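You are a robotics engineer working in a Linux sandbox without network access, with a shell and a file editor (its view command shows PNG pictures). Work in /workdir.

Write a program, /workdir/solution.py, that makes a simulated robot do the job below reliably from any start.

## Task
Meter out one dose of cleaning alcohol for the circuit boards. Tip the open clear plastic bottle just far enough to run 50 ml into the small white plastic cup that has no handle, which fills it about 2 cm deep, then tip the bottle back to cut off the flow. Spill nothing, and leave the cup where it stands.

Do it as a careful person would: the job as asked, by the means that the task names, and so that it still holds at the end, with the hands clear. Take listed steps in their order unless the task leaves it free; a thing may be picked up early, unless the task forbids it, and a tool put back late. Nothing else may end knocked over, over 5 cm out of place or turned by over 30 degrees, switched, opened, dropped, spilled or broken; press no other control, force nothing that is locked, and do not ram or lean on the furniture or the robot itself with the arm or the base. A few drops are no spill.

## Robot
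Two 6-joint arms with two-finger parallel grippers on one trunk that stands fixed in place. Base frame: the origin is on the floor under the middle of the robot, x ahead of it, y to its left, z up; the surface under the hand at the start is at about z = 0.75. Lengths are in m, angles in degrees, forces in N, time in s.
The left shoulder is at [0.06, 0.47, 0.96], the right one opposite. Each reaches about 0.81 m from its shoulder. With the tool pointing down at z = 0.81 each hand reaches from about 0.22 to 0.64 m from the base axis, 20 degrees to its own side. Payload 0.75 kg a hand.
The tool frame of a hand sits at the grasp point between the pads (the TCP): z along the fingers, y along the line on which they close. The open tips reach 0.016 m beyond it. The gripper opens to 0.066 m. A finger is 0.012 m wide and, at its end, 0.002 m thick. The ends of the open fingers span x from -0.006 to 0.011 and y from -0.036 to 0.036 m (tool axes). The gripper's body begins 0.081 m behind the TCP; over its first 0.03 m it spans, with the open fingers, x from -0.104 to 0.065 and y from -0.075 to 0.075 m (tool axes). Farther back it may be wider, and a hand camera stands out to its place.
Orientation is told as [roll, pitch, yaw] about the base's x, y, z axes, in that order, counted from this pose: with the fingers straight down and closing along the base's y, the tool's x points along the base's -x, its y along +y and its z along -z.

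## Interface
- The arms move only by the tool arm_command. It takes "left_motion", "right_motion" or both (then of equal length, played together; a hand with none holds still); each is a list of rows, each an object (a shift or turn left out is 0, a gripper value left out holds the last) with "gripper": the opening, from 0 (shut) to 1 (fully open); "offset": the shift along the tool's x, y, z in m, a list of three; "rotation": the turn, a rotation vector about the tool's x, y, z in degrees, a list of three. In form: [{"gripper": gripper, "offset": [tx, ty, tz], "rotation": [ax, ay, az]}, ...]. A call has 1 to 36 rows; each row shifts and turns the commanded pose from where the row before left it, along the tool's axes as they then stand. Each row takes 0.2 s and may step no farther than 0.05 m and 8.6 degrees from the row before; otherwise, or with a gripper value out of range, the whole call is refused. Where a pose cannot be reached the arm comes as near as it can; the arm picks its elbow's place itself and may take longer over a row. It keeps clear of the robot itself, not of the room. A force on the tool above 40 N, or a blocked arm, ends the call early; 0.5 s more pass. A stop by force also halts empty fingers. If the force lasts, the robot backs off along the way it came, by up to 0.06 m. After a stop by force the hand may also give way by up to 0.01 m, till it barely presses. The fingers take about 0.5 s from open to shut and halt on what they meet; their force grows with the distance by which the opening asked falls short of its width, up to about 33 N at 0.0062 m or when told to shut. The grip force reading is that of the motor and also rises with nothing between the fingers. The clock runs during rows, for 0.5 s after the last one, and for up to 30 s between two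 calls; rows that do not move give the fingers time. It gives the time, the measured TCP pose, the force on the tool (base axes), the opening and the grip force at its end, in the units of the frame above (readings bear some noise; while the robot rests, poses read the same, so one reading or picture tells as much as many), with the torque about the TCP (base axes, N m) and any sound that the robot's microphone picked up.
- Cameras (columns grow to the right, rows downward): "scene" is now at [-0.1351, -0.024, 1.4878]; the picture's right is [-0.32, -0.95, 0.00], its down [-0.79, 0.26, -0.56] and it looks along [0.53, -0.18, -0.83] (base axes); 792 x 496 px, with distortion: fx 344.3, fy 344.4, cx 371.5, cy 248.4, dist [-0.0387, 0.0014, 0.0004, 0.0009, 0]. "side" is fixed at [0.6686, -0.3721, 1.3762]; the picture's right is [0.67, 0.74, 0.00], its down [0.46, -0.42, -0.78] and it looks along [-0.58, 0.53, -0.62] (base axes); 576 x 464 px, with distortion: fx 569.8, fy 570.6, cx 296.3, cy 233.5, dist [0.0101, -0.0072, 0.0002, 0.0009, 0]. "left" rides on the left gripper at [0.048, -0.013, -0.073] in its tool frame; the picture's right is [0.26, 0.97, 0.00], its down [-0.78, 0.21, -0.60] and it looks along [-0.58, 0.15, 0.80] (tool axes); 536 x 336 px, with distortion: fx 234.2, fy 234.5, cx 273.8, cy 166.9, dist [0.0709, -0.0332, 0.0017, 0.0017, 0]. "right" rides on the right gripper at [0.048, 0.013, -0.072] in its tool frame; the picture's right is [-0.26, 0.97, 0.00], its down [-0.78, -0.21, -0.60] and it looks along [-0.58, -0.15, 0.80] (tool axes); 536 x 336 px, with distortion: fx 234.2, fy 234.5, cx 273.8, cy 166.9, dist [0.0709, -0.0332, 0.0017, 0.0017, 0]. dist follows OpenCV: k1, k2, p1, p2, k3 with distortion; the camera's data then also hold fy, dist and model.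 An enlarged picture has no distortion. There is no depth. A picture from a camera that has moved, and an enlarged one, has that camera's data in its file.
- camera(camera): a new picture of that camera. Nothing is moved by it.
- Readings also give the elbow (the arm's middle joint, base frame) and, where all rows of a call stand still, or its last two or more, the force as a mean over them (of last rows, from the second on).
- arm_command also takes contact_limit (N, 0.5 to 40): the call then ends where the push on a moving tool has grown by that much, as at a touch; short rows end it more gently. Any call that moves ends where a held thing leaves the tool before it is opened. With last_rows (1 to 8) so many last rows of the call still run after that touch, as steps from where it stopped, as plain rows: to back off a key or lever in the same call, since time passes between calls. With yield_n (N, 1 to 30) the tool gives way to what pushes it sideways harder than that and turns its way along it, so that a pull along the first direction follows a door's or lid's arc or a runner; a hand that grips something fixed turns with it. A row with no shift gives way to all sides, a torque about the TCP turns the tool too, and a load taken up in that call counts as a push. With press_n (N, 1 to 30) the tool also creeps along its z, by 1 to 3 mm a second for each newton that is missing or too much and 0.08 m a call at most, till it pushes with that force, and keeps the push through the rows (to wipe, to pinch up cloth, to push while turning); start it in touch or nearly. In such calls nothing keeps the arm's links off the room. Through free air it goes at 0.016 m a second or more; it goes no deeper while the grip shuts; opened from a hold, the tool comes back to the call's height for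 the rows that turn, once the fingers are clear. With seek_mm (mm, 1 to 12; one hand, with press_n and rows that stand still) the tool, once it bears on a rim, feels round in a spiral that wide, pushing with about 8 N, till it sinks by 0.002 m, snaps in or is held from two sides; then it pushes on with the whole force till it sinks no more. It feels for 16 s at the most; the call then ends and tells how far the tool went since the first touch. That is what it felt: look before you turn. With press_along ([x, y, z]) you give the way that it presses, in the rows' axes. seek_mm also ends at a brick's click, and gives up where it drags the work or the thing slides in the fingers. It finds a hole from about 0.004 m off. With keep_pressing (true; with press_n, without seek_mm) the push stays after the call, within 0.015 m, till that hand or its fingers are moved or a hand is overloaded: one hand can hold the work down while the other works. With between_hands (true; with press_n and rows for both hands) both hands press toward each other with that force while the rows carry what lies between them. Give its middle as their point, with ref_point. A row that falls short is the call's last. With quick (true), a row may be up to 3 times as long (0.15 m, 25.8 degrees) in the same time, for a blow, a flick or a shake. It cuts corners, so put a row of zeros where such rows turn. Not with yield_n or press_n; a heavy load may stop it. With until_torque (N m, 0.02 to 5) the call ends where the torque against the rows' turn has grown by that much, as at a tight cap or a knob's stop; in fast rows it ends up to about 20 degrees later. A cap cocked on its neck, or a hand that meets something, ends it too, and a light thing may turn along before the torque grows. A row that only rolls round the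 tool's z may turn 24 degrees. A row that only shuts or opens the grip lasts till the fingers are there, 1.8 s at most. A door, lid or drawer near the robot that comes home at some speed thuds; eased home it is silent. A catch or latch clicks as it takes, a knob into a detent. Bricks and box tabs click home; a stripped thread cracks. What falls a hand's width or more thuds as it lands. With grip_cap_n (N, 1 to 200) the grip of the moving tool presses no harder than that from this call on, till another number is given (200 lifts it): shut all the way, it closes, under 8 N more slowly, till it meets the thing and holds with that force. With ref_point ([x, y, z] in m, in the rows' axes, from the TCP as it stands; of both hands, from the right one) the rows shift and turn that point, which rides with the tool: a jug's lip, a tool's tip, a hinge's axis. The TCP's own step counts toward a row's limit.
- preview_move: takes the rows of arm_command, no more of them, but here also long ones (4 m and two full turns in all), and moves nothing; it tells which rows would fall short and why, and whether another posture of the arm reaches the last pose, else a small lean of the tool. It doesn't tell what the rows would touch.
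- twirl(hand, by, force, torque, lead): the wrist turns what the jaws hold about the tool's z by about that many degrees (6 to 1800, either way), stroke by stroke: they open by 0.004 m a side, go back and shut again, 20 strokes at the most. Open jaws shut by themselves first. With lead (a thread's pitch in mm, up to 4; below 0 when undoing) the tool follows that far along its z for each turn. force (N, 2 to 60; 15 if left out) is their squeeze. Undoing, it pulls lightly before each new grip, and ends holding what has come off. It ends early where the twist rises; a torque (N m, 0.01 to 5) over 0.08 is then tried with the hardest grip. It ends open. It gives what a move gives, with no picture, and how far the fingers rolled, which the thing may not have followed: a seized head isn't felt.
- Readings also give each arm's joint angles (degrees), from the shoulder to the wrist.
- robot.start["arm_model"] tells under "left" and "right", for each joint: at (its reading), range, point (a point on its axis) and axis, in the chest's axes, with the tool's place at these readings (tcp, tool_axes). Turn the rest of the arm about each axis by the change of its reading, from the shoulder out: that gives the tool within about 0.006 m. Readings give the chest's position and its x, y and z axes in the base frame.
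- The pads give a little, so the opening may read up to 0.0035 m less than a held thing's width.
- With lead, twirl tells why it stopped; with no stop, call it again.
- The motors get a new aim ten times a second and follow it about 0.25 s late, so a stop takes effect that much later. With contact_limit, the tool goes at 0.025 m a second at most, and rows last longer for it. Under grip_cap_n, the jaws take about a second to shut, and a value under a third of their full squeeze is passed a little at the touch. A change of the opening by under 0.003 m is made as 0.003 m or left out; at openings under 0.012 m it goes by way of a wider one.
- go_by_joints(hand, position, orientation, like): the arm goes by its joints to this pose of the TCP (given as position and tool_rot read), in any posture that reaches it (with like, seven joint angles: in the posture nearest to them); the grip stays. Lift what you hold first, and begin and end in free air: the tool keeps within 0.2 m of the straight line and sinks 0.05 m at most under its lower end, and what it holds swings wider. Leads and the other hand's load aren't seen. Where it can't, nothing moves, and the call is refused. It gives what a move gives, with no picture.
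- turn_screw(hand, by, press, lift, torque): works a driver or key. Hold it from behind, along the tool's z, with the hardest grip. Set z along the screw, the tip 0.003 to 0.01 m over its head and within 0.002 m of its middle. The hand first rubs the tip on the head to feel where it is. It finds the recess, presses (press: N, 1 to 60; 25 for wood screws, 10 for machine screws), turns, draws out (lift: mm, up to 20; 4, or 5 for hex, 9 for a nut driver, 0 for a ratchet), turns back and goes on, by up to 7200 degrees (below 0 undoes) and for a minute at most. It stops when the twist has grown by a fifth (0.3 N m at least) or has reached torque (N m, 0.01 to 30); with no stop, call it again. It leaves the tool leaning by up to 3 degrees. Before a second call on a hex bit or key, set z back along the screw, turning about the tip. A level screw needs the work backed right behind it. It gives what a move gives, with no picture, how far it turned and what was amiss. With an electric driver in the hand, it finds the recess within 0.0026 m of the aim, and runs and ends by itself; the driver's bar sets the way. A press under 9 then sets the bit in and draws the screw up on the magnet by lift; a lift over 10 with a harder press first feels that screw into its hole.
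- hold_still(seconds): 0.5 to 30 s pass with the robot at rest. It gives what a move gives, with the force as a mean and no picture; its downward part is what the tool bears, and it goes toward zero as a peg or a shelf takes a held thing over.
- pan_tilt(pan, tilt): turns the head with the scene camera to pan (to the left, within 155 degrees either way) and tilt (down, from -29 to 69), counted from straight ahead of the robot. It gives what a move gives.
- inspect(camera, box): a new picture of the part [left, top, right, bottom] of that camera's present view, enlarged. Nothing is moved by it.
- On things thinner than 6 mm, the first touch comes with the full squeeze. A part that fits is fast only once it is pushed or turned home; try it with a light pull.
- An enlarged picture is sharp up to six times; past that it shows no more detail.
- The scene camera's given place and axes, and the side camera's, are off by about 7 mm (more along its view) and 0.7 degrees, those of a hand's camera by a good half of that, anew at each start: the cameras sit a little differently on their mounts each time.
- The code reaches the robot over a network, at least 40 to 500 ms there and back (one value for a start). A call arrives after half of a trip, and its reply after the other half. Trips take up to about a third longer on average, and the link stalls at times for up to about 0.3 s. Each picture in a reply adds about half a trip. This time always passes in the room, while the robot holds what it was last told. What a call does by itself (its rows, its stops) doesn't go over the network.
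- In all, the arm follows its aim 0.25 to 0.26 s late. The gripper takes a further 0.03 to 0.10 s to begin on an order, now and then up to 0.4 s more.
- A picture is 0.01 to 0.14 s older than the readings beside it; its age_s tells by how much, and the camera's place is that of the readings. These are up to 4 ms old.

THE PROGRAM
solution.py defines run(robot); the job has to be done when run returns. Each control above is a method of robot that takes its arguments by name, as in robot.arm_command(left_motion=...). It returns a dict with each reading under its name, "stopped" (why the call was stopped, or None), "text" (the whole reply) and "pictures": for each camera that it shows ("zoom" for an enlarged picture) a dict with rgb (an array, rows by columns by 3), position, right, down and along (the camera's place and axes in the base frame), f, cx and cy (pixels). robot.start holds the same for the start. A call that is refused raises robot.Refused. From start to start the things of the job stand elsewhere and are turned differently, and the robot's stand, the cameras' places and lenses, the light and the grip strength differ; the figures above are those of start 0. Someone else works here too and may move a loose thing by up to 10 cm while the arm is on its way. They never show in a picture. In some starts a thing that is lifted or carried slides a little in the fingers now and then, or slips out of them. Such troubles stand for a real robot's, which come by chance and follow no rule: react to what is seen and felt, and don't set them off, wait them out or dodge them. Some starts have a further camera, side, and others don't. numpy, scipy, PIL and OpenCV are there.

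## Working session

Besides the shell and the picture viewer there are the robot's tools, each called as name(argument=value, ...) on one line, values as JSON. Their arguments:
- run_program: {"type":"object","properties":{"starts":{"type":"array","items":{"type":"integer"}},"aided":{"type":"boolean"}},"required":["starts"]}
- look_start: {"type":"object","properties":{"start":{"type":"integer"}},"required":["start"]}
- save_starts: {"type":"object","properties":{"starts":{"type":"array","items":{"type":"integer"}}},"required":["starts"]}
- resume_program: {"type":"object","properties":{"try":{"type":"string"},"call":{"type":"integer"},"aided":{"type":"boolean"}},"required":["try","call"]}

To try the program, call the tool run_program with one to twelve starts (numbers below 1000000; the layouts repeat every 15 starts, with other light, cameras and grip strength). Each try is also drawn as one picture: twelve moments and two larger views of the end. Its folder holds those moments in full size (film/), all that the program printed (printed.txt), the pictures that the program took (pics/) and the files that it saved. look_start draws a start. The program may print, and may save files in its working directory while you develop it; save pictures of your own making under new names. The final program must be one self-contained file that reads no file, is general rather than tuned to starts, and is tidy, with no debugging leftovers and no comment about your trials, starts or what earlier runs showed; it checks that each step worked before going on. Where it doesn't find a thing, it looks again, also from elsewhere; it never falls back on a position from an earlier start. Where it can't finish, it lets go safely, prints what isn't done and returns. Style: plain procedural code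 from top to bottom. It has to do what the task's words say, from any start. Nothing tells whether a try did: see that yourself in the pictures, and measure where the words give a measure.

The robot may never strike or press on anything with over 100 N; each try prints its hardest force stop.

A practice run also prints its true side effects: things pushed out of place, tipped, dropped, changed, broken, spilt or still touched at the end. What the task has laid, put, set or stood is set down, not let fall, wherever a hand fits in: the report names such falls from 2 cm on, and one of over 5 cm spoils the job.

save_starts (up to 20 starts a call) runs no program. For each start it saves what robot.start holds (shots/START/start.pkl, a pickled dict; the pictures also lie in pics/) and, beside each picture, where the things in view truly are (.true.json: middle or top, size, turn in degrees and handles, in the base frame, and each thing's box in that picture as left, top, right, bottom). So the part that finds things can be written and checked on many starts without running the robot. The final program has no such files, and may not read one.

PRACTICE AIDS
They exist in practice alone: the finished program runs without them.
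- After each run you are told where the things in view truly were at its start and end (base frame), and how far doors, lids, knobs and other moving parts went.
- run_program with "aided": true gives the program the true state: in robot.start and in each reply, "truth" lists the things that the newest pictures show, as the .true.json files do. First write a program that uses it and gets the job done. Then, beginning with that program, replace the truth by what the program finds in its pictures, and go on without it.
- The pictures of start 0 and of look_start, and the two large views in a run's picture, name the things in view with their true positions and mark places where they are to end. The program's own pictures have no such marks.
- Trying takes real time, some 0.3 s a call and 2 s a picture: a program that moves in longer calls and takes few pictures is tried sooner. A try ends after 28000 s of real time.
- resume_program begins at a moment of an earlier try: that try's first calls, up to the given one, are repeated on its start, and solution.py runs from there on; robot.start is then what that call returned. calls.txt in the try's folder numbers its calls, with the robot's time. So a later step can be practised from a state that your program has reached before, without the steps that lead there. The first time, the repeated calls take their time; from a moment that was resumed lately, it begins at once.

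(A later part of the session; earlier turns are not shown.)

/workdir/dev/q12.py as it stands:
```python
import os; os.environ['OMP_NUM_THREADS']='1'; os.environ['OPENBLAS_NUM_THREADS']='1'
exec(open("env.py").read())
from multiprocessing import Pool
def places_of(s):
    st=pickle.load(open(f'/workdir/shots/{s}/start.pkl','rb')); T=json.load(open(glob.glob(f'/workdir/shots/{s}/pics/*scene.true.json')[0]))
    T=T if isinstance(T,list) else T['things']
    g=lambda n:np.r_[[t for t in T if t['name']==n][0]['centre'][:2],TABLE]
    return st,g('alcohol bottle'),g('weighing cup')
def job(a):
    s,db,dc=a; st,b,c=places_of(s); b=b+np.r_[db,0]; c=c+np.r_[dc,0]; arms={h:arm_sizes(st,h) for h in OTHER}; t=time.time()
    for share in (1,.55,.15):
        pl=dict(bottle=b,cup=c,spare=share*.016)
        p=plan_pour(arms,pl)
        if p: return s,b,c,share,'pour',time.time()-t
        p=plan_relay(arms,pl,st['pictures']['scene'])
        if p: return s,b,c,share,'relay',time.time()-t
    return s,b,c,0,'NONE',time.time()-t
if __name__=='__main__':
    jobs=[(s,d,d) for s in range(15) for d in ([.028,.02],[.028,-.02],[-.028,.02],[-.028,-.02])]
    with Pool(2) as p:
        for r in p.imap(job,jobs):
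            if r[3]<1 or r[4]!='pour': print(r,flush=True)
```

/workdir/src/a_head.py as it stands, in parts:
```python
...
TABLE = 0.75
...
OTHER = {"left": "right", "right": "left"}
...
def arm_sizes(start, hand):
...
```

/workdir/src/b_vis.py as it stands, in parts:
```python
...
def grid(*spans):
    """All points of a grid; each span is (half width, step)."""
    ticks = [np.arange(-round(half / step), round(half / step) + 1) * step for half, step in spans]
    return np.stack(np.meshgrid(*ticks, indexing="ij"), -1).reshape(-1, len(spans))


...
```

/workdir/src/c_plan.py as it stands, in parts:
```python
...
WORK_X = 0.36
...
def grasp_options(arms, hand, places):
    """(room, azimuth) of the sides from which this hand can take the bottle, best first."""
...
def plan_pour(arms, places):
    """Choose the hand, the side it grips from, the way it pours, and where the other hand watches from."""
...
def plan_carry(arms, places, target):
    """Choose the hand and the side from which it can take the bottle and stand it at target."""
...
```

View /tmp/m.png

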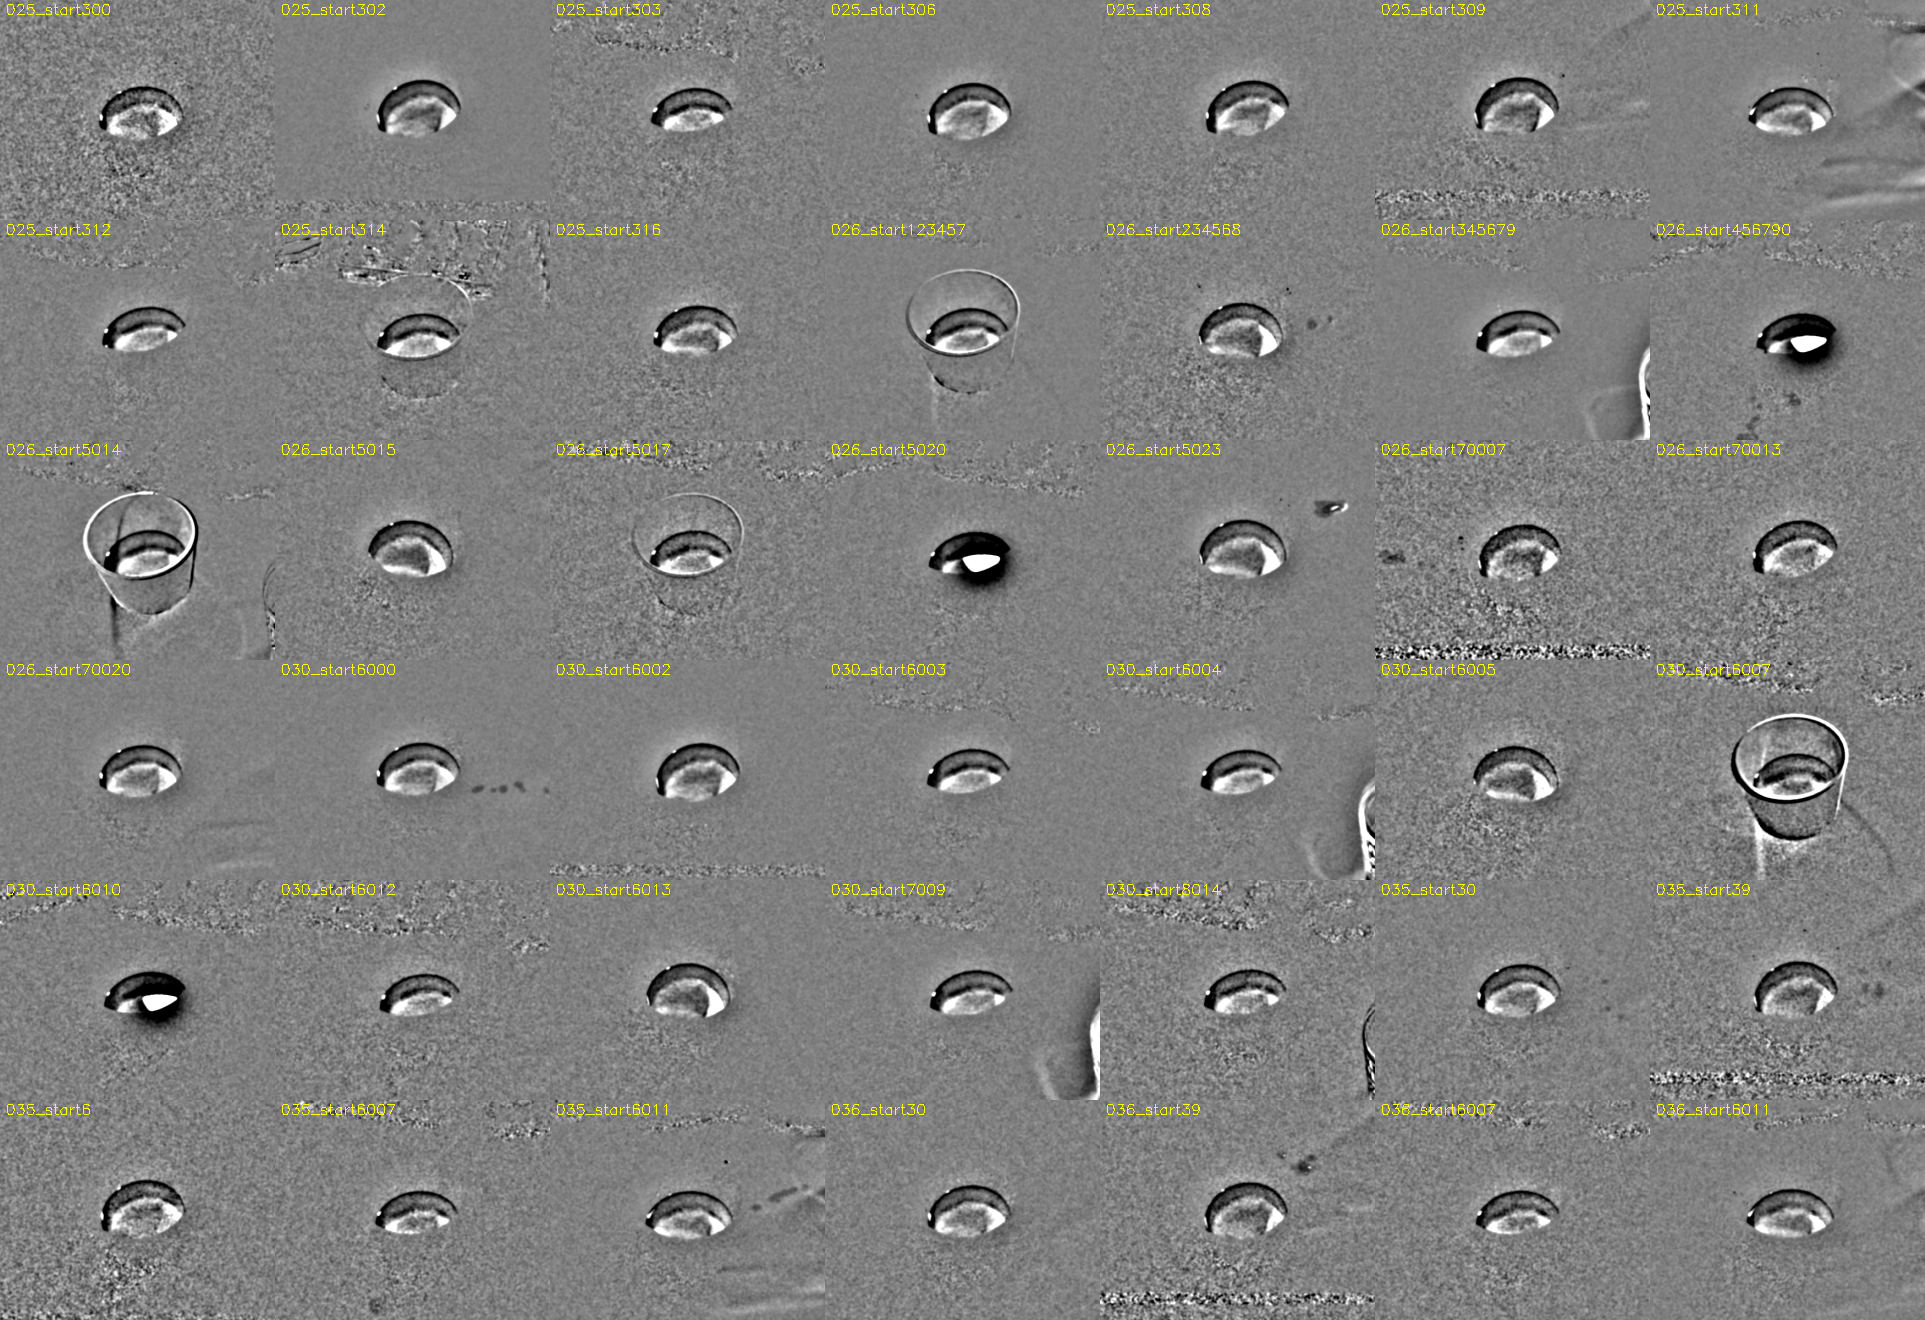

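```bash
cd /workdir/dev; cat > q18.py <<'E'
from q12 import *
st,b,c=places_of(6); arms={h:arm_sizes(st,h) for h in OTHER}
for d in ([-.028,.02,0],[-.035,0,0]):
    pl=dict(bottle=b+d,cup=c+d,spare=.016); print(grasp_options(arms,'right',pl))
    for spot in grid((0.06, 0.03), (0.18, 0.03), (0, 1)) + [WORK_X, 0, TABLE]:
        if np.linalg.norm(spot - pl["cup"]) > 0.16 and np.linalg.norm(spot - pl["bottle"]) > 0.08:
            p=plan_carry(arms,pl,spot)
            print(spot[:2],'%.3f'%np.linalg.norm(spot - pl["bottle"]),p and p['azimuth'],bool(plan_pour(arms,dict(pl,bottle=spot,spare=.021))),[a for _,a in grasp_options(arms,'right',dict(pl,bottle=spot))])
E
python3 q18.py 2>&1 | cut -c1-170
```

```text
[(np.float64(0.0035254748497010255), 160), (np.float64(0.0029442507277938276), 170), (np.float64(0.0029442507277938276), -170), (np.float64(0.002739434355665793), -160)]
[ 0.3  -0.18] 0.087 None True [110, -60, -70, 100, 120, -50, -30, -40, 130]
[ 0.3  -0.15] 0.093 None True [110, -60, 100, 120, -50, -30, -40, 130]
[ 0.3  -0.12] 0.107 None True [110, 100, 120, 80, -50, 30, -30, -40, 130]
[ 0.3  -0.09] 0.127 None True [110, 100, 80, 120, 30, -30, -40, 130]
[ 0.3  -0.06] 0.150 None True [110, 100, 80, 120, 40, 30, -30, 130]
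[ 0.3  -0.03] 0.175 None True [110, 100, 80, 120, 40, 30, -30, 130]
[ 0.33 -0.18] 0.117 None True [-60, -50, 110, -70, 100, 80, 120, -40, 10, 0, -10, -20, -30, 130]
[ 0.33 -0.15] 0.121 None True [-50, 110, -60, 100, 80, 120, -40, 20, 10, 0, -10, -20, -30, 130]
[ 0.33 -0.12] 0.132 None True [110, -50, 100, 80, 120, -40, 30, 20, 10, 0, -10, -20, -30, 130]
[ 0.33 -0.09] 0.149 None True [110, 100, 80, 120, -40, 30, 20, 10, 0, -10, -20, -30, 130]
[ 0.33 -0.06] 0.169 None True [110, 100, 80, 120, 40, 70, 30, 20, 10, 0, -10, -20, -30, 130]
[ 0.33 -0.03] 0.192 None True [110, 100, 80, 120, 70, 40, 30, 20, 10, 0, -10, -20, -30, 130]
[ 0.36 -0.18] 0.147 None True [-50, -60, -40, 110, -30, 100, 80, 120, 70, -20, 10, 0, -10, 130]
[ 0.36 -0.15] 0.150 None True [-50, -40, 110, -30, 100, 80, 70, 120, 20, -20, 10, 0, -10, 130]
[ 0.36 -0.12] 0.160 None True [-40, 110, -30, 70, -50, 100, 80, 30, 120, 20, -20, 10, 0, -10, 130]
[ 0.36 -0.09] 0.173 None True [-40, 110, 70, 30, -30, 100, 80, 120, 20, -20, 10, 0, -10, 130]
[ 0.36 -0.06] 0.191 None True [110, 70, 30, -30, 40, 100, 80, 120, 20, -20, 10, 0, -10, 130]
[ 0.36 -0.03] 0.211 None True [40, 110, 70, 30, 100, 80, 120, 20, -20, 10, 0, -10, 130]
[0.36 0.  ] 0.234 None True [40, 110, 70, 30, 100, 80, 120, 20, -20, 10, 0, -10, 130]
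[ 0.39 -0.18] 0.177 None True [-30, -40, -50, -20, -60, 110, 70, 10, -10, 0, 100, 80, 120, 20, 130]
[ 0.39 -0.15] 0.180 None True [-30, -40, -50, -20, 70, 110, 10, -10, 20, 0, 100, 80, 120, 130]
[ 0.39 -0.12] 0.188 None True [-30, -40, 20, -20, 70, 110, 10, -10, 0, 30, 100, 80, 120, 130]
[ 0.39 -0.09] 0.199 None True [-30, 70, 20, -20, 30, 110, 10, -10, 0, -40, 100, 80, 120, 130]
[ 0.39 -0.06] 0.215 None True [30, -30, 70, 20, -20, 110, 10, -10, 0, 100, 80, 40, 120, 130]
[ 0.39 -0.03] 0.233 None True [30, 70, 20, -20, 110, 10, -10, 40, 0, 100, 80, 120, 130]
[0.39 0.  ] 0.254 None True [30, 70, 40, 20, 110, 10, -10, 0, 100, 80, -20, 120, 130]
[0.39 0.03] 0.276 None True [40, 30, 70, 20, 110, 10, 0, -10, 100, 80, 120]
[ 0.42 -0.18] 0.207 None False [0, -10, -20, -30, -40, -50, 70, 10, 110, 60, -60, 100, 80, 20, 120, 130]
[ 0.42 -0.15] 0.209 None True [10, 0, -10, -20, -30, -40, 70, -50, 20, 110, 60, 100, 80, 120, 130]
[ 0.42 -0.12] 0.216 None True [20, 10, 0, -10, -20, -30, -40, 70, 110, 60, 30, 100, 80, 120, 130]
[ 0.42 -0.09] 0.227 None True [20, 10, 0, -10, -20, -30, 70, 30, 110, 60, 100, 80, 120, -40, 130]
[ 0.42 -0.06] 0.240 None True [30, 20, 10, 0, -10, -20, 70, -30, 110, 60, 100, 80, 120, 130]
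[ 0.42 -0.03] 0.257 None True [30, 20, 10, 0, -10, 70, -20, 110, 40, 100, 80, 60, 120]
[0.42 0.  ] 0.276 None True [30, 20, 10, 0, -10, 70, 40, 110, 100, 80, 120, 60]
[0.42 0.03] 0.296 None True [30, 20, 10, 0, 70, 40, 110, 80, 100]
[0.42 0.06] 0.318 None True [40, 30, 20, 10, 70, 110, 80, 0]
[0.42 0.09] 0.342 None True [40, 30, 20, 70, 80, 10]
[0.42 0.12] 0.366 None True [40, 30, 70, 80, 20]
[0.42 0.15] 0.391 None True [40, 70, 50, 80]
[0.42 0.18] 0.417 None True []
[(np.float64(0.0029442507277939386), 170), (np.float64(0.0029442507277939386), -170)]
[ 0.3  -0.18] 0.097 None True [110, -60, -70, 100, 120, -50, -30, -40, 130]
[ 0.3  -0.15] 0.107 None True [110, -60, 100, 120, -50, -30, -40, 130]
[ 0.3  -0.12] 0.125 None True [110, 100, 120, 80, -50, 30, -30, -40, 130]
[ 0.3  -0.09] 0.146 None True [110, 100, 80, 120, 30, -30, -40, 130]
[ 0.3  -0.06] 0.170 None True [110, 100, 80, 120, 40, 30, -30, 130]
[ 0.33 -0.18] 0.126 None True [-60, -50, 110, -70, 100, 80, 120, -40, 10, 0, -10, -20, -30, 130]
[ 0.33 -0.15] 0.134 None True [-50, 110, -60, 100, 80, 120, -40, 20, 10, 0, -10, -20, -30, 130]
[ 0.33 -0.12] 0.149 None True [110, -50, 100, 80, 120, -40, 30, 20, 10, 0, -10, -20, -30, 130]
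[ 0.33 -0.09] 0.167 None True [110, 100, 80, 120, -40, 30, 20, 10, 0, -10, -20, -30, 130]
[ 0.33 -0.06] 0.189 None True [110, 100, 80, 120, 40, 70, 30, 20, 10, 0, -10, -20, -30, 130]
[ 0.33 -0.03] 0.212 None True [110, 100, 80, 120, 70, 40, 30, 20, 10, 0, -10, -20, -30, 130]
[ 0.36 -0.18] 0.156 None True [-50, -60, -40, 110, -30, 100, 80, 120, 70, -20, 10, 0, -10, 130]
[ 0.36 -0.15] 0.163 None True [-50, -40, 110, -30, 100, 80, 70, 120, 20, -20, 10, 0, -10, 130]
[ 0.36 -0.12] 0.174 None True [-40, 110, -30, 70, -50, 100, 80, 30, 120, 20, -20, 10, 0, -10, 130]
[ 0.36 -0.09] 0.190 None True [-40, 110, 70, 30, -30, 100, 80, 120, 20, -20, 10, 0, -10, 130]
[ 0.36 -0.06] 0.209 None True [110, 70, 30, -30, 40, 100, 80, 120, 20, -20, 10, 0, -10, 130]
[ 0.36 -0.03] 0.231 None True [40, 110, 70, 30, 100, 80, 120, 20, -20, 10, 0, -10, 130]
[0.36 0.  ] 0.254 None True [40, 110, 70, 30, 100, 80, 120, 20, -20, 10, 0, -10, 130]
[ 0.39 -0.18] 0.185 None True [-30, -40, -50, -20, -60, 110, 70, 10, -10, 0, 100, 80, 120, 20, 130]
[ 0.39 -0.15] 0.191 None True [-30, -40, -50, -20, 70, 110, 10, -10, 20, 0, 100, 80, 120, 130]
[ 0.39 -0.12] 0.201 None True [-30, -40, 20, -20, 70, 110, 10, -10, 0, 30, 100, 80, 120, 130]
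[ 0.39 -0.09] 0.215 None True [-30, 70, 20, -20, 30, 110, 10, -10, 0, -40, 100, 80, 120, 130]
[ 0.39 -0.06] 0.232 None True [30, -30, 70, 20, -20, 110, 10, -10, 0, 100, 80, 40, 120, 130]
[ 0.39 -0.03] 0.252 None True [30, 70, 20, -20, 110, 10, -10, 40, 0, 100, 80, 120, 130]
[0.39 0.  ] 0.273 None True [30, 70, 40, 20, 110, 10, -10, 0, 100, 80, -20, 120, 130]
[0.39 0.03] 0.296 None True [40, 30, 70, 20, 110, 10, 0, -10, 100, 80, 120]
[ 0.42 -0.18] 0.215 None False [0, -10, -20, -30, -40, -50, 70, 10, 110, 60, -60, 100, 80, 20, 120, 130]
[ 0.42 -0.15] 0.220 None True [10, 0, -10, -20, -30, -40, 70, -50, 20, 110, 60, 100, 80, 120, 130]
[ 0.42 -0.12] 0.229 None True [20, 10, 0, -10, -20, -30, -40, 70, 110, 60, 30, 100, 80, 120, 130]
[ 0.42 -0.09] 0.242 None True [20, 10, 0, -10, -20, -30, 70, 30, 110, 60, 100, 80, 120, -40, 130]
[ 0.42 -0.06] 0.257 None True [30, 20, 10, 0, -10, -20, 70, -30, 110, 60, 100, 80, 120, 130]
[ 0.42 -0.03] 0.275 None True [30, 20, 10, 0, -10, 70, -20, 110, 40, 100, 80, 60, 120]
[0.42 0.  ] 0.294 None True [30, 20, 10, 0, -10, 70, 40, 110, 100, 80, 120, 60]
[0.42 0.03] 0.316 None True [30, 20, 10, 0, 70, 40, 110, 80, 100]
[0.42 0.06] 0.338 None True [40, 30, 20, 10, 70, 110, 80, 0]
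[0.42 0.09] 0.362 None True [40, 30, 20, 70, 80, 10]
[0.42 0.12] 0.387 None True [40, 30, 70, 80, 20]
[0.42 0.15] 0.412 None True [40, 70, 80, 50]
[0.42 0.18] 0.438 None True []
```

```bash
cd /workdir/src; cat build.sh; wc -l a_head* b_vis* c_plan* d_steps* e_pour* f_run*; cat a_head* c_plan*
```

```text
cd /workdir/src; cat a_head.py b_vis.py c_plan.py d_steps.py e_pour.py f_run.py $1 > ../solution.py
  196 a_head.py
  263 b_vis.py
  244 c_plan.py
  210 d_steps.py
  215 e_pour.py
   92 f_run.py
 1220 total
"""Meter one dose of alcohol from the open bottle into the white cup.

One hand grips the bottle and tips it about its lip. The camera of the other
hand watches where the lip is and how high the liquid stands in the cup.
Lengths are in m, angles in degrees, volumes in ml. A pose is (position, axes).
`bot` holds the robot and what is known so far; `plan` holds one attempt at the job.
"""
import cv2
import numpy as np
from scipy.ndimage import gaussian_filter, gaussian_filter1d, map_coordinates, maximum_filter1d
from scipy.optimize import least_squares
from scipy.signal import find_peaks
from scipy.spatial.transform import Rotation

DOSE, DOSE_SLACK = 50.0, 4.0
TABLE = 0.75
UP = np.array([0.0, 0.0, 1.0])
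OTHER = {"left": "right", "right": "left"}
SIDE = {"left": 1, "right": -1}

# The cup: a cone. Radii and heights over its foot.
CUP_FOOT_R, CUP_RIM_R, CUP_H = 0.0302, 0.040, 0.0548
CUP_FLOOR_R, CUP_FLOOR_Z, CUP_MOUTH_R = 0.0272, 0.0028, 0.0367

# The bottle: a label with a blue stripe at its top, and a blue ring on the neck.
BOTTLE_R, BOTTLE_H, MOUTH_R = 0.0283, 0.138, 0.012
LABEL_Z, STRIPE_Z = 0.0278, (0.0759, 0.0831)
RING_R, RING_Z, RING_TUBE = 0.0132, 0.1207, 0.0014

# The grip: its height on the bottle, the hand's pitch, where the bottle's axis
# crosses the pads (tool frame), and the squeeze in N.
GRIP_Z, GRIP_PITCH, GRIP_POINT, GRIP_FORCE = 0.053, 25.0, np.array([0.004, 0.0, 0.004]), 30.0
# How far back the hand begins its approach, and how high it carries the bottle:
# so high that the fingers can't snag the neck of a bottle that has slipped to the table.
STANDOFF, CARRY = 0.09, 0.125
# The share of a thing's edges that a picture must bear out.
SURE = 0.45


class Trouble(Exception):
    """A step did not work."""


class Awkward(Trouble):
    """A step did not work, but may work with more of the arm's reach to spare."""


# ---------------------------------------------------------------- geometry

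def unit(v):
    return v / np.linalg.norm(v, axis=-1, keepdims=True)


def rx(angle):
    c, s = np.cos(np.radians(angle)), np.sin(np.radians(angle))
    return np.array([[1, 0, 0], [0, c, -s], [0, s, c]])


def ry(angle):
    c, s = np.cos(np.radians(angle)), np.sin(np.radians(angle))
    return np.array([[c, 0, s], [0, 1, 0], [-s, 0, c]])


def rz(angle):
    c, s = np.cos(np.radians(angle)), np.sin(np.radians(angle))
    return np.array([[c, -s, 0], [s, c, 0], [0, 0, 1]])


def turn_by(vector):
    return Rotation.from_rotvec(vector, degrees=True).as_matrix()


def turn_of(matrix):
    return Rotation.from_matrix(matrix).as_rotvec(degrees=True)


def angle_between(a, b):
    return np.degrees(np.arccos(np.clip(a @ b, -1, 1)))


def turn_onto(a, b):
    """The least rotation that takes the direction a to b."""
    normal = np.cross(a, b)
    return turn_by(normal / (np.linalg.norm(normal) + 1e-12) * angle_between(a, b))


def aim(azimuth, pitch):
    """Tool axes with the fingers along that azimuth, pitched down, closing level."""
    return rz(azimuth) @ ry(pitch + 90)


def line(start, end, step, turn):
    """Poses (position, axes) in even steps from after start up to end."""
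    shift, spin = end[0] - start[0], turn_of(start[1].T @ end[1])
    count = int(max(np.linalg.norm(shift) / step, np.linalg.norm(spin) / turn)) + 1
    return [(start[0] + shift * k / count, start[1] @ turn_by(spin * k / count))
            for k in range(1, count + 1)]


# ---------------------------------------------------------------- the arms

def arm_sizes(start, hand):
    model = start["arm_model"][hand]
    points = np.array(model["point"])
    upper = points[3] - points[1]
    return {"shoulder": points[1] + start["chest position"],
            "upper": np.linalg.norm(upper),
            "fore": np.linalg.norm(points[5] - points[3]),
            "hand": np.linalg.norm(model["tcp"] - points[5]),
            "raise": model["at"][1] + np.degrees(np.arcsin(unit(upper)[2])),
            "most lift": model["range"][1][1]}


def links(arm, joints):
    """The elbow, the wrist and the tool's pose at these six joint angles."""
    swing, lift, bend, roll, flex, spin = joints
    elbow = arm["shoulder"] + (rz(swing) @ ry(lift - arm["raise"]))[:, 0] * arm["upper"]
    fore = rz(swing) @ ry(lift + bend - 90)
    wrist = elbow + fore[:, 0] * arm["fore"]
    axes = fore @ rx(roll) @ ry(flex) @ rx(spin) @ ry(90)
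    return elbow, wrist, (wrist + axes[:, 2] * arm["hand"], axes)


def joints_for(arm, pose):
    """Joint angles for a tool pose (elbow up, wrist flexed forward), and the reach to spare."""
    a, b = arm["upper"], arm["fore"]
    reach = pose[0] - pose[1][:, 2] * arm["hand"] - arm["shoulder"]
    length = np.linalg.norm(reach)
    swing = np.degrees(np.arctan2(reach[1], reach[0]))
    rise = np.degrees(np.arcsin(reach[2] / length))
    at_shoulder, at_wrist = np.degrees(np.arccos(np.clip(
        [(a * a + length ** 2 - b * b) / (2 * a * length),
         (b * b + length ** 2 - a * a) / (2 * b * length)], -1, 1)))
    lift, slope = arm["raise"] - rise - at_shoulder, at_wrist - rise
    m = (rz(swing) @ ry(slope)).T @ pose[1] @ ry(-90)
    roll, flex, spin = np.degrees([np.arctan2(m[1, 0], -m[2, 0]), np.arccos(np.clip(m[0, 0], -1, 1)),
                                   np.arctan2(m[0, 1], m[0, 2])])
    # The upper arm can be lowered only so far, which shortens the reach to low places.
    kink = np.radians(max(arm["raise"] - arm["most lift"] - rise, 0))
    spare = b - np.hypot(length - a * np.cos(kink), a * np.sin(kink))
    return np.array([swing, lift, slope + 90 - lift, roll, flex, spin]), spare


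def sweep(arm, start, end, step):
    """Poses after start up to end, with each joint turning evenly, by step at most."""
    first, last = joints_for(arm, start)[0], joints_for(arm, end)[0]
    count = int(np.max(np.abs(last - first) / [0.5, 0.5, 0.5, 1, 1, 1]) / step) + 1
    return [links(arm, first + (last - first) * k / count)[2] for k in range(1, count + 1)]


def park_pose(hand):
    """High and to the side, out of the scene camera's way."""
    return np.array([0.30, 0.36 * SIDE[hand], TABLE + 0.31]), aim(-25 * SIDE[hand], 90)


def pose_of(reply, hand):
    axes = Rotation.from_euler("xyz", reply[hand + "_tool_rot"], degrees=True).as_matrix()
    return np.array(reply[hand + "_position"]), axes @ ry(180)


def play(bot, hand, poses, gripper=None, **options):
    """Command these poses, one a row unless that is too long a step. bot["goal"] follows the commands."""
    way = [bot["goal"][hand]]
    for pose in poses:
        way += line(way[-1], pose, 0.04, 8.0)
    rows = [{"offset": ((after[0] - position) @ axes).tolist(), "rotation": turn_of(axes.T @ after[1]).tolist()}
            for (position, axes), after in zip(way, way[1:])]
    if gripper is not None:
        rows[0]["gripper"] = gripper
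    for first in range(0, len(rows), 36):
        reply = bot["robot"].arm_command(**{hand + "_motion": rows[first:first + 36]}, **options)
        bot["read"] = {each: pose_of(reply, each) for each in OTHER}
        bot["gap"][hand] = reply[hand + "_finger_gap"]
        if reply["stopped"]:
            bot["goal"] = dict(bot["read"])
            raise Trouble(f"the {hand} arm was stopped ({reply['stopped']})")
        bot["goal"][hand] = way[min(first + 36, len(rows))]


def move(bot, hand, pose, step=0.02, turn=5.0):
    play(bot, hand, line(bot["goal"][hand], pose, step, turn))


def swing_to(bot, hand, pose):
    """Take an empty hand a long way through free air, and check that it got there."""
    play(bot, hand, sweep(bot["arm"][hand], bot["goal"][hand], pose, 5.0))
    if np.linalg.norm(bot["read"][hand][0] - pose[0]) > 0.05:
        raise Awkward(f"the {hand} hand did not get where it was sent")


def steer(bot, hand, pose, step=0.01, turn=2.0):
    """Move by the difference between the pose that is read and this one, which makes up for sag."""
    now, goal = bot["read"][hand], bot["goal"][hand]
    move(bot, hand, (goal[0] + pose[0] - now[0], pose[1] @ now[1].T @ goal[1]), step, turn)


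# ---------------------------------------------------------------- planning

# Balls (x, y, z, radius in the tool frame) that cover a hand with its fingers and camera.
HAND_BALLS = np.array([[0, 0.036, 0, 0.016], [0, -0.036, 0, 0.016],
                       [0.003, 0.046, -0.045, 0.024], [0.003, -0.046, -0.045, 0.024],
                       [0, 0.045, -0.097, 0.033], [0, -0.045, -0.097, 0.033],
                       [-0.076, 0, -0.098, 0.035], [0.042, 0, -0.092, 0.025],
                       [0, 0, -0.145, 0.04], [0, 0, -0.2, 0.045]])
# Balls (height, radius) along the bottle, and the front edge and top of the robot's own deck.
BOTTLE_BALLS = np.array([[0.018, 0.031], [0.05, 0.03], [0.08, 0.03], [0.112, 0.017], [0.13, 0.014]])
DECK_X, DECK_Z = 0.18, 0.82
# A hand's camera in the tool frame (its y goes with the hand's side).
CAMERA_AT = np.array([0.048, -0.013, -0.072])
# A plan with this much room everywhere is as good as any; with less than the least it is not used.
AMPLE_ROOM, LEAST_ROOM = 0.03, 0.002
# The middle of the strip of table in which the arms work best.
WORK_X = 0.36
# The arms keep this much farther from each other.
ARM_GAP = 0.03


def level_grip():
    """The bottle's foot and axis in the tool frame when it is gripped as intended."""
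    axis = aim(0, GRIP_PITCH)[2]
    return GRIP_POINT - GRIP_Z * axis, axis


def hold_pose(held, foot, axes):
    """The tool pose that gives a bottle, which sits in the hand as `held`, this foot and these axes."""
    tool = axes @ aim(0, GRIP_PITCH) @ turn_onto(held[1], level_grip()[1])
    return foot - tool @ held[0], tool


def backed_off(pose, distance, rise=0.0):
    return pose[0] - distance * pose[1][:, 2] + rise * UP, pose[1]


def hover_pose(bottle, azimuth):
    """Above and behind the bottle, with the bottle in the hand camera's view."""
    return bottle + rz(azimuth) @ [-0.12, 0, 0.2], aim(azimuth, 60)


def lip_place(plan, tilt):
    """Where the lip belongs at that tilt: short of the cup's middle, with the foot and the shoulder high enough."""
    foot_room = np.interp(tilt, [0, 45, 70], [CARRY, 0.05, 0.03])
    for_foot = foot_room + BOTTLE_H * np.cos(np.radians(tilt)) + (BOTTLE_R - MOUTH_R) * np.sin(np.radians(tilt))
    for_shoulder = CUP_H + np.interp(tilt, [60, 75, 92], [0.06, 0.038, 0.024])
    short = np.interp(tilt, [0, 45, 60, 80], [0.085, 0.03, 0.012, 0.002])
    return plan["cup"] + max(for_foot, for_shoulder) * UP - short * rz(plan["toward"])[:, 0]


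def tipped(plan, tilt):
    """The foot and the axes of the bottle when it is tipped that far toward the cup."""
    axes = rz(plan["toward"]) @ ry(tilt)
    return lip_place(plan, tilt) - axes @ [MOUTH_R, 0, BOTTLE_H], axes @ rz(-plan["twist"])


def bottle_balls(foot, axis):
    return np.c_[foot + BOTTLE_BALLS[:, :1] * axis, BOTTLE_BALLS[:, 1]]


def arm_room(arm, pose, plan):
    """Balls that cover the arm in this pose, and the room it has in its joints and to what is around."""
    joints, spare = joints_for(arm, pose)
    roll, flex, spin = joints[3:]
    elbow, wrist, _ = links(arm, joints)
    centres = np.vstack([pose[0] + HAND_BALLS[:, :3] @ pose[1].T, np.linspace(wrist, elbow, 7)[1:],
                         np.linspace(elbow, arm["shoulder"], 6)[1:3]])
    radii = np.r_[HAND_BALLS[:, 3], [0.042] * 8]
    x, y, z = centres.T
    # Small things may lie beyond the bottle and the cup, and tall ones well away from them.
    far, left, _ = np.maximum(plan["bottle"], plan["cup"])
    right = min(plan["bottle"][1], plan["cup"][1])
    ground = TABLE + np.maximum.reduce([np.interp(x - far, [0.02, 0.05, 0.13, 0.2], [0.008, 0.03, 0.04, 0.11]),
                                        np.interp(np.maximum(y - left, right - y), [0.2, 0.28], [0, 0.17])])
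    deck = np.hypot(np.maximum(x - DECK_X, 0), np.maximum(z - DECK_Z, 0))
    cup = np.hypot(np.maximum(np.hypot(x - plan["cup"][0], y - plan["cup"][1]) - CUP_RIM_R, 0),
                   np.maximum(z - TABLE - CUP_H, 0))
    post = np.hypot(*(centres - arm["shoulder"])[:, :2].T)[:len(HAND_BALLS)].min() - 0.15
    degrees = min(172 - abs(roll), flex - 8, 124 - flex, 172 - abs(spin))
    room = min(spare - plan["spare"], degrees / 400, post, (np.minimum.reduce([z - ground, deck, cup]) - radii).min())
    return np.c_[centres, radii], room


def ball_gap(some, others):
    distances = np.linalg.norm(some[:, None, :3] - others[None, :, :3], axis=2)
    return (distances - some[:, None, 3] - others[None, :, 3]).min()


def sight_gap(eye, targets, balls):
    """How far the lines from the eye to the targets pass clear of the balls."""
    rays = targets - eye
    share = np.clip((balls[:, :3] - eye) @ rays.T / (rays ** 2).sum(1), 0, 1)
    nearest = eye + share[..., None] * rays
    return (np.linalg.norm(nearest - balls[:, None, :3], axis=2) - balls[:, None, 3]).min()


def path_room(arm, poses, plan, other=None):
    """The least room along poses, also to the balls of the other arm; none if the wrist would flip over."""
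    joints = np.array([joints_for(arm, pose)[0] for pose in poses])
    if np.abs(np.diff(joints, axis=0)).max(initial=0) > 70:
        return -1.0
    rooms = [arm_room(arm, pose, plan) for pose in poses]
    return min(room if other is None else min(room, ball_gap(balls, other) - ARM_GAP) for balls, room in rooms)


def tipping_room(arm, plan, held, tilts=range(0, 101, 10)):
    return path_room(arm, [hold_pose(held, *tipped(plan, tilt)) for tilt in tilts], plan)


def round_cup(cup, start, end, step, turn):
    """Poses from after start up to end that take the bottle round the cup rather than over it."""
    position, axes = min(line(start, end, 0.01, 90), key=lambda pose: np.linalg.norm((pose[0] - cup)[:2]))
    if np.linalg.norm((position - cup)[:2]) > CUP_RIM_R + BOTTLE_R:
        return line(start, end, step, turn)
    across = 0.1 * unit(np.cross(end[0] - start[0], UP))
    x, y, _ = min(cup + across, cup - across, key=lambda spot: abs(spot[0] - WORK_X))
    via = (np.array([x, y, position[2]]), axes)
    return line(start, via, step, turn) + line(via, end, step, turn)


def carry_room(arm, places, azimuth, end, other):
    lifted = hold_pose(level_grip(), places["bottle"] + CARRY * UP, rz(azimuth))
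    return path_room(arm, [lifted] + round_cup(places["cup"], lifted, end, 0.04, 10), places, other)


def pour_merit(room, plan):
    """Room is good; a long carry is bad, and so is a bottle held toward the table's edge or over what lies beyond."""
    near, far = sorted([plan["bottle"][0], plan["cup"][0]])
    foot = tipped(plan, 0)[0]
    astray = max(near - 0.03 - foot[0], tipped(plan, 75)[0][0] - far, 0)
    return 1.5 * min(room, AMPLE_ROOM) - 0.08 * np.linalg.norm((foot - plan["bottle"])[:2]) - 0.3 * astray


def parked_balls(arms, hand, places):
    return arm_room(arms[hand], park_pose(hand), places)[0]


def grasp_options(arms, hand, places):
    """(room, azimuth) of the sides from which this hand can take the bottle, best first."""
    options, parked = [], parked_balls(arms, OTHER[hand], places)
    for azimuth in range(-170, 180, 10):
        hover = hover_pose(places["bottle"], azimuth)
        grip = hold_pose(level_grip(), places["bottle"], rz(azimuth))
        way = [hover] + line(hover, backed_off(grip, STANDOFF), 0.04, 10) + [grip, backed_off(grip, 0, CARRY)]
        options.append((path_room(arms[hand], way, places, parked), azimuth))
    return sorted((option for option in options if option[0] > LEAST_ROOM), reverse=True)


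def pour_options(arm, places):
    """(merit, plan) of the ways in which this arm can tip the bottle over the cup, best first."""
    options = []
    for toward in range(-180, 180, 15):
        for twist in range(-60, 61, 15):
            plan = dict(places, toward=toward, twist=twist, spare=2 * places["spare"])
            foot = tipped(plan, 75)[0]
            room = min(foot[0] - BOTTLE_R - DECK_X, max(places["bottle"][0], places["cup"][0]) + 0.08 - foot[0])
            if room > LEAST_ROOM and tipping_room(arm, plan, level_grip(), [100]) > LEAST_ROOM:
                options.append((min(room, tipping_room(arm, plan, level_grip())), plan))
    return sorted(((pour_merit(room, plan), plan) for room, plan in options if room > LEAST_ROOM),
                  key=lambda option: -option[0])


def watch_centre(plan):
    return plan["cup"] + (CUP_H + 0.008) * UP - 0.022 * rz(plan["toward"])[:, 0]


def best_watch(arms, hand, plan):
    """(merit, pose) of the best place for the other hand's camera to see the lip and the cup's inner wall."""
    watcher, bodies, plan = OTHER[hand], {}, dict(plan, spare=0.0)
    for tilt in (0, 30, 60, 80, 98):
        foot, axes = tipped(plan, tilt)
        bodies[tilt] = (arm_room(arms[hand], hold_pose(level_grip(), foot, axes), plan)[0],
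                        bottle_balls(foot, axes[:, 2]))
    everything = np.vstack([balls for pair in bodies.values() for balls in pair])
    lens, options = CAMERA_AT * [1, SIDE[watcher], 1], []
    for azimuth in range(-180, 180, 15):
        wall = plan["cup"] + 0.03 * around(azimuth - 35, azimuth + 35, 3)[0] + 0.02 * UP
        for slope, distance, lean in ((50, 0.27, 20), (50, 0.27, 38), (47, 0.33, 16), (43, 0.39, 14)):
            axes = aim(azimuth, slope + lean)
            eye = watch_centre(plan) - distance * axes @ unit(ry(-lean)[:, 2] - [0, lens[1] / 0.096, 0])
            pose = (eye - axes @ lens, axes)
            if joints_for(arms[watcher], pose)[1] < LEAST_ROOM:
                continue
            room = path_room(arms[watcher], [pose], plan, everything)
            sight = min([sight_gap(eye, wall, np.vstack(bodies[tilt])) for tilt in (80, 98)]
                        + [sight_gap(eye, bodies[tilt][1][3:, :3], bodies[tilt][0]) - 0.02 for tilt in (60, 80, 98)])
            if room > LEAST_ROOM and sight > -0.01:
                options.append((min(room, AMPLE_ROOM) + min(sight, 0.012) - 0.05 * distance, pose))
    for merit, pose in sorted(options, key=lambda option: -option[0])[:4]:
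        way = sweep(arms[watcher], park_pose(watcher), pose, 10.0)
        if path_room(arms[watcher], way, plan, np.vstack(bodies[0])) > LEAST_ROOM:
            return merit, pose
    return -np.inf, None


def plan_pour(arms, places):
    """Choose the hand, the side it grips from, the way it pours, and where the other hand watches from."""
    best, best_merit = None, -np.inf
    for hand in ("right", "left"):
        grasps, parked = grasp_options(arms, hand, places)[:6], parked_balls(arms, OTHER[hand], places)
        for tip_merit, plan in pour_options(arms[hand], places)[:30] if grasps else []:
            watch_merit, watch = best_watch(arms, hand, plan)
            ready = hold_pose(level_grip(), *tipped(plan, 0))
            for grasp_room, azimuth in grasps:
                merit = watch_merit + tip_merit + min(grasp_room, AMPLE_ROOM)
                if merit <= best_merit:
                    break
                if carry_room(arms[hand], places, azimuth, ready, parked) > LEAST_ROOM:
                    best, best_merit = dict(plan, hand=hand, azimuth=azimuth, watch=watch), merit
    return best


def plan_carry(arms, places, target):
    """Choose the hand and the side from which it can take the bottle and stand it at target."""
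    if np.linalg.norm(target - places["cup"]) < CUP_RIM_R + BOTTLE_R + 0.02:
        return None
    best, best_room = None, LEAST_ROOM
    for hand in OTHER:
        there = {azimuth: room for room, azimuth in grasp_options(arms, hand, dict(places, bottle=target))}
        for room, azimuth in grasp_options(arms, hand, places):
            end = hold_pose(level_grip(), target + CARRY * UP, rz(azimuth))
            room = min(room, there.get(azimuth, 0.0),
                       carry_room(arms[hand], places, azimuth, end, parked_balls(arms, OTHER[hand], places)))
            if room > best_room:
                best, best_room = dict(places, hand=hand, azimuth=azimuth, target=target), room
    return best


def plan_relay(arms, places, picture):
    """Plan to stand the bottle on a bare spot, near where it is, from which it can be poured."""
    images, options = channels(picture, 1.0), []
    for spot in grid((0.06, 0.03), (0.18, 0.03), (0, 1)) + [WORK_X, 0, TABLE]:
        patch = project(picture, spot + grid((0.045, 0.005), (0.045, 0.005), (0, 1)))
        clutter = sum(np.ptp(sample(image, patch)) for image in images)
        if np.linalg.norm(spot - places["cup"]) > 0.16 and np.linalg.norm(spot - places["bottle"]) > 0.08:
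            options.append((np.linalg.norm(spot - places["bottle"]) + 0.2 * clutter, spot))
    for _, spot in sorted(options, key=lambda option: option[0])[:12]:
        plan = plan_carry(arms, places, spot)
        if plan and plan_pour(arms, dict(places, bottle=spot, spare=1.3 * places["spare"])):
            return plan
    return None
```

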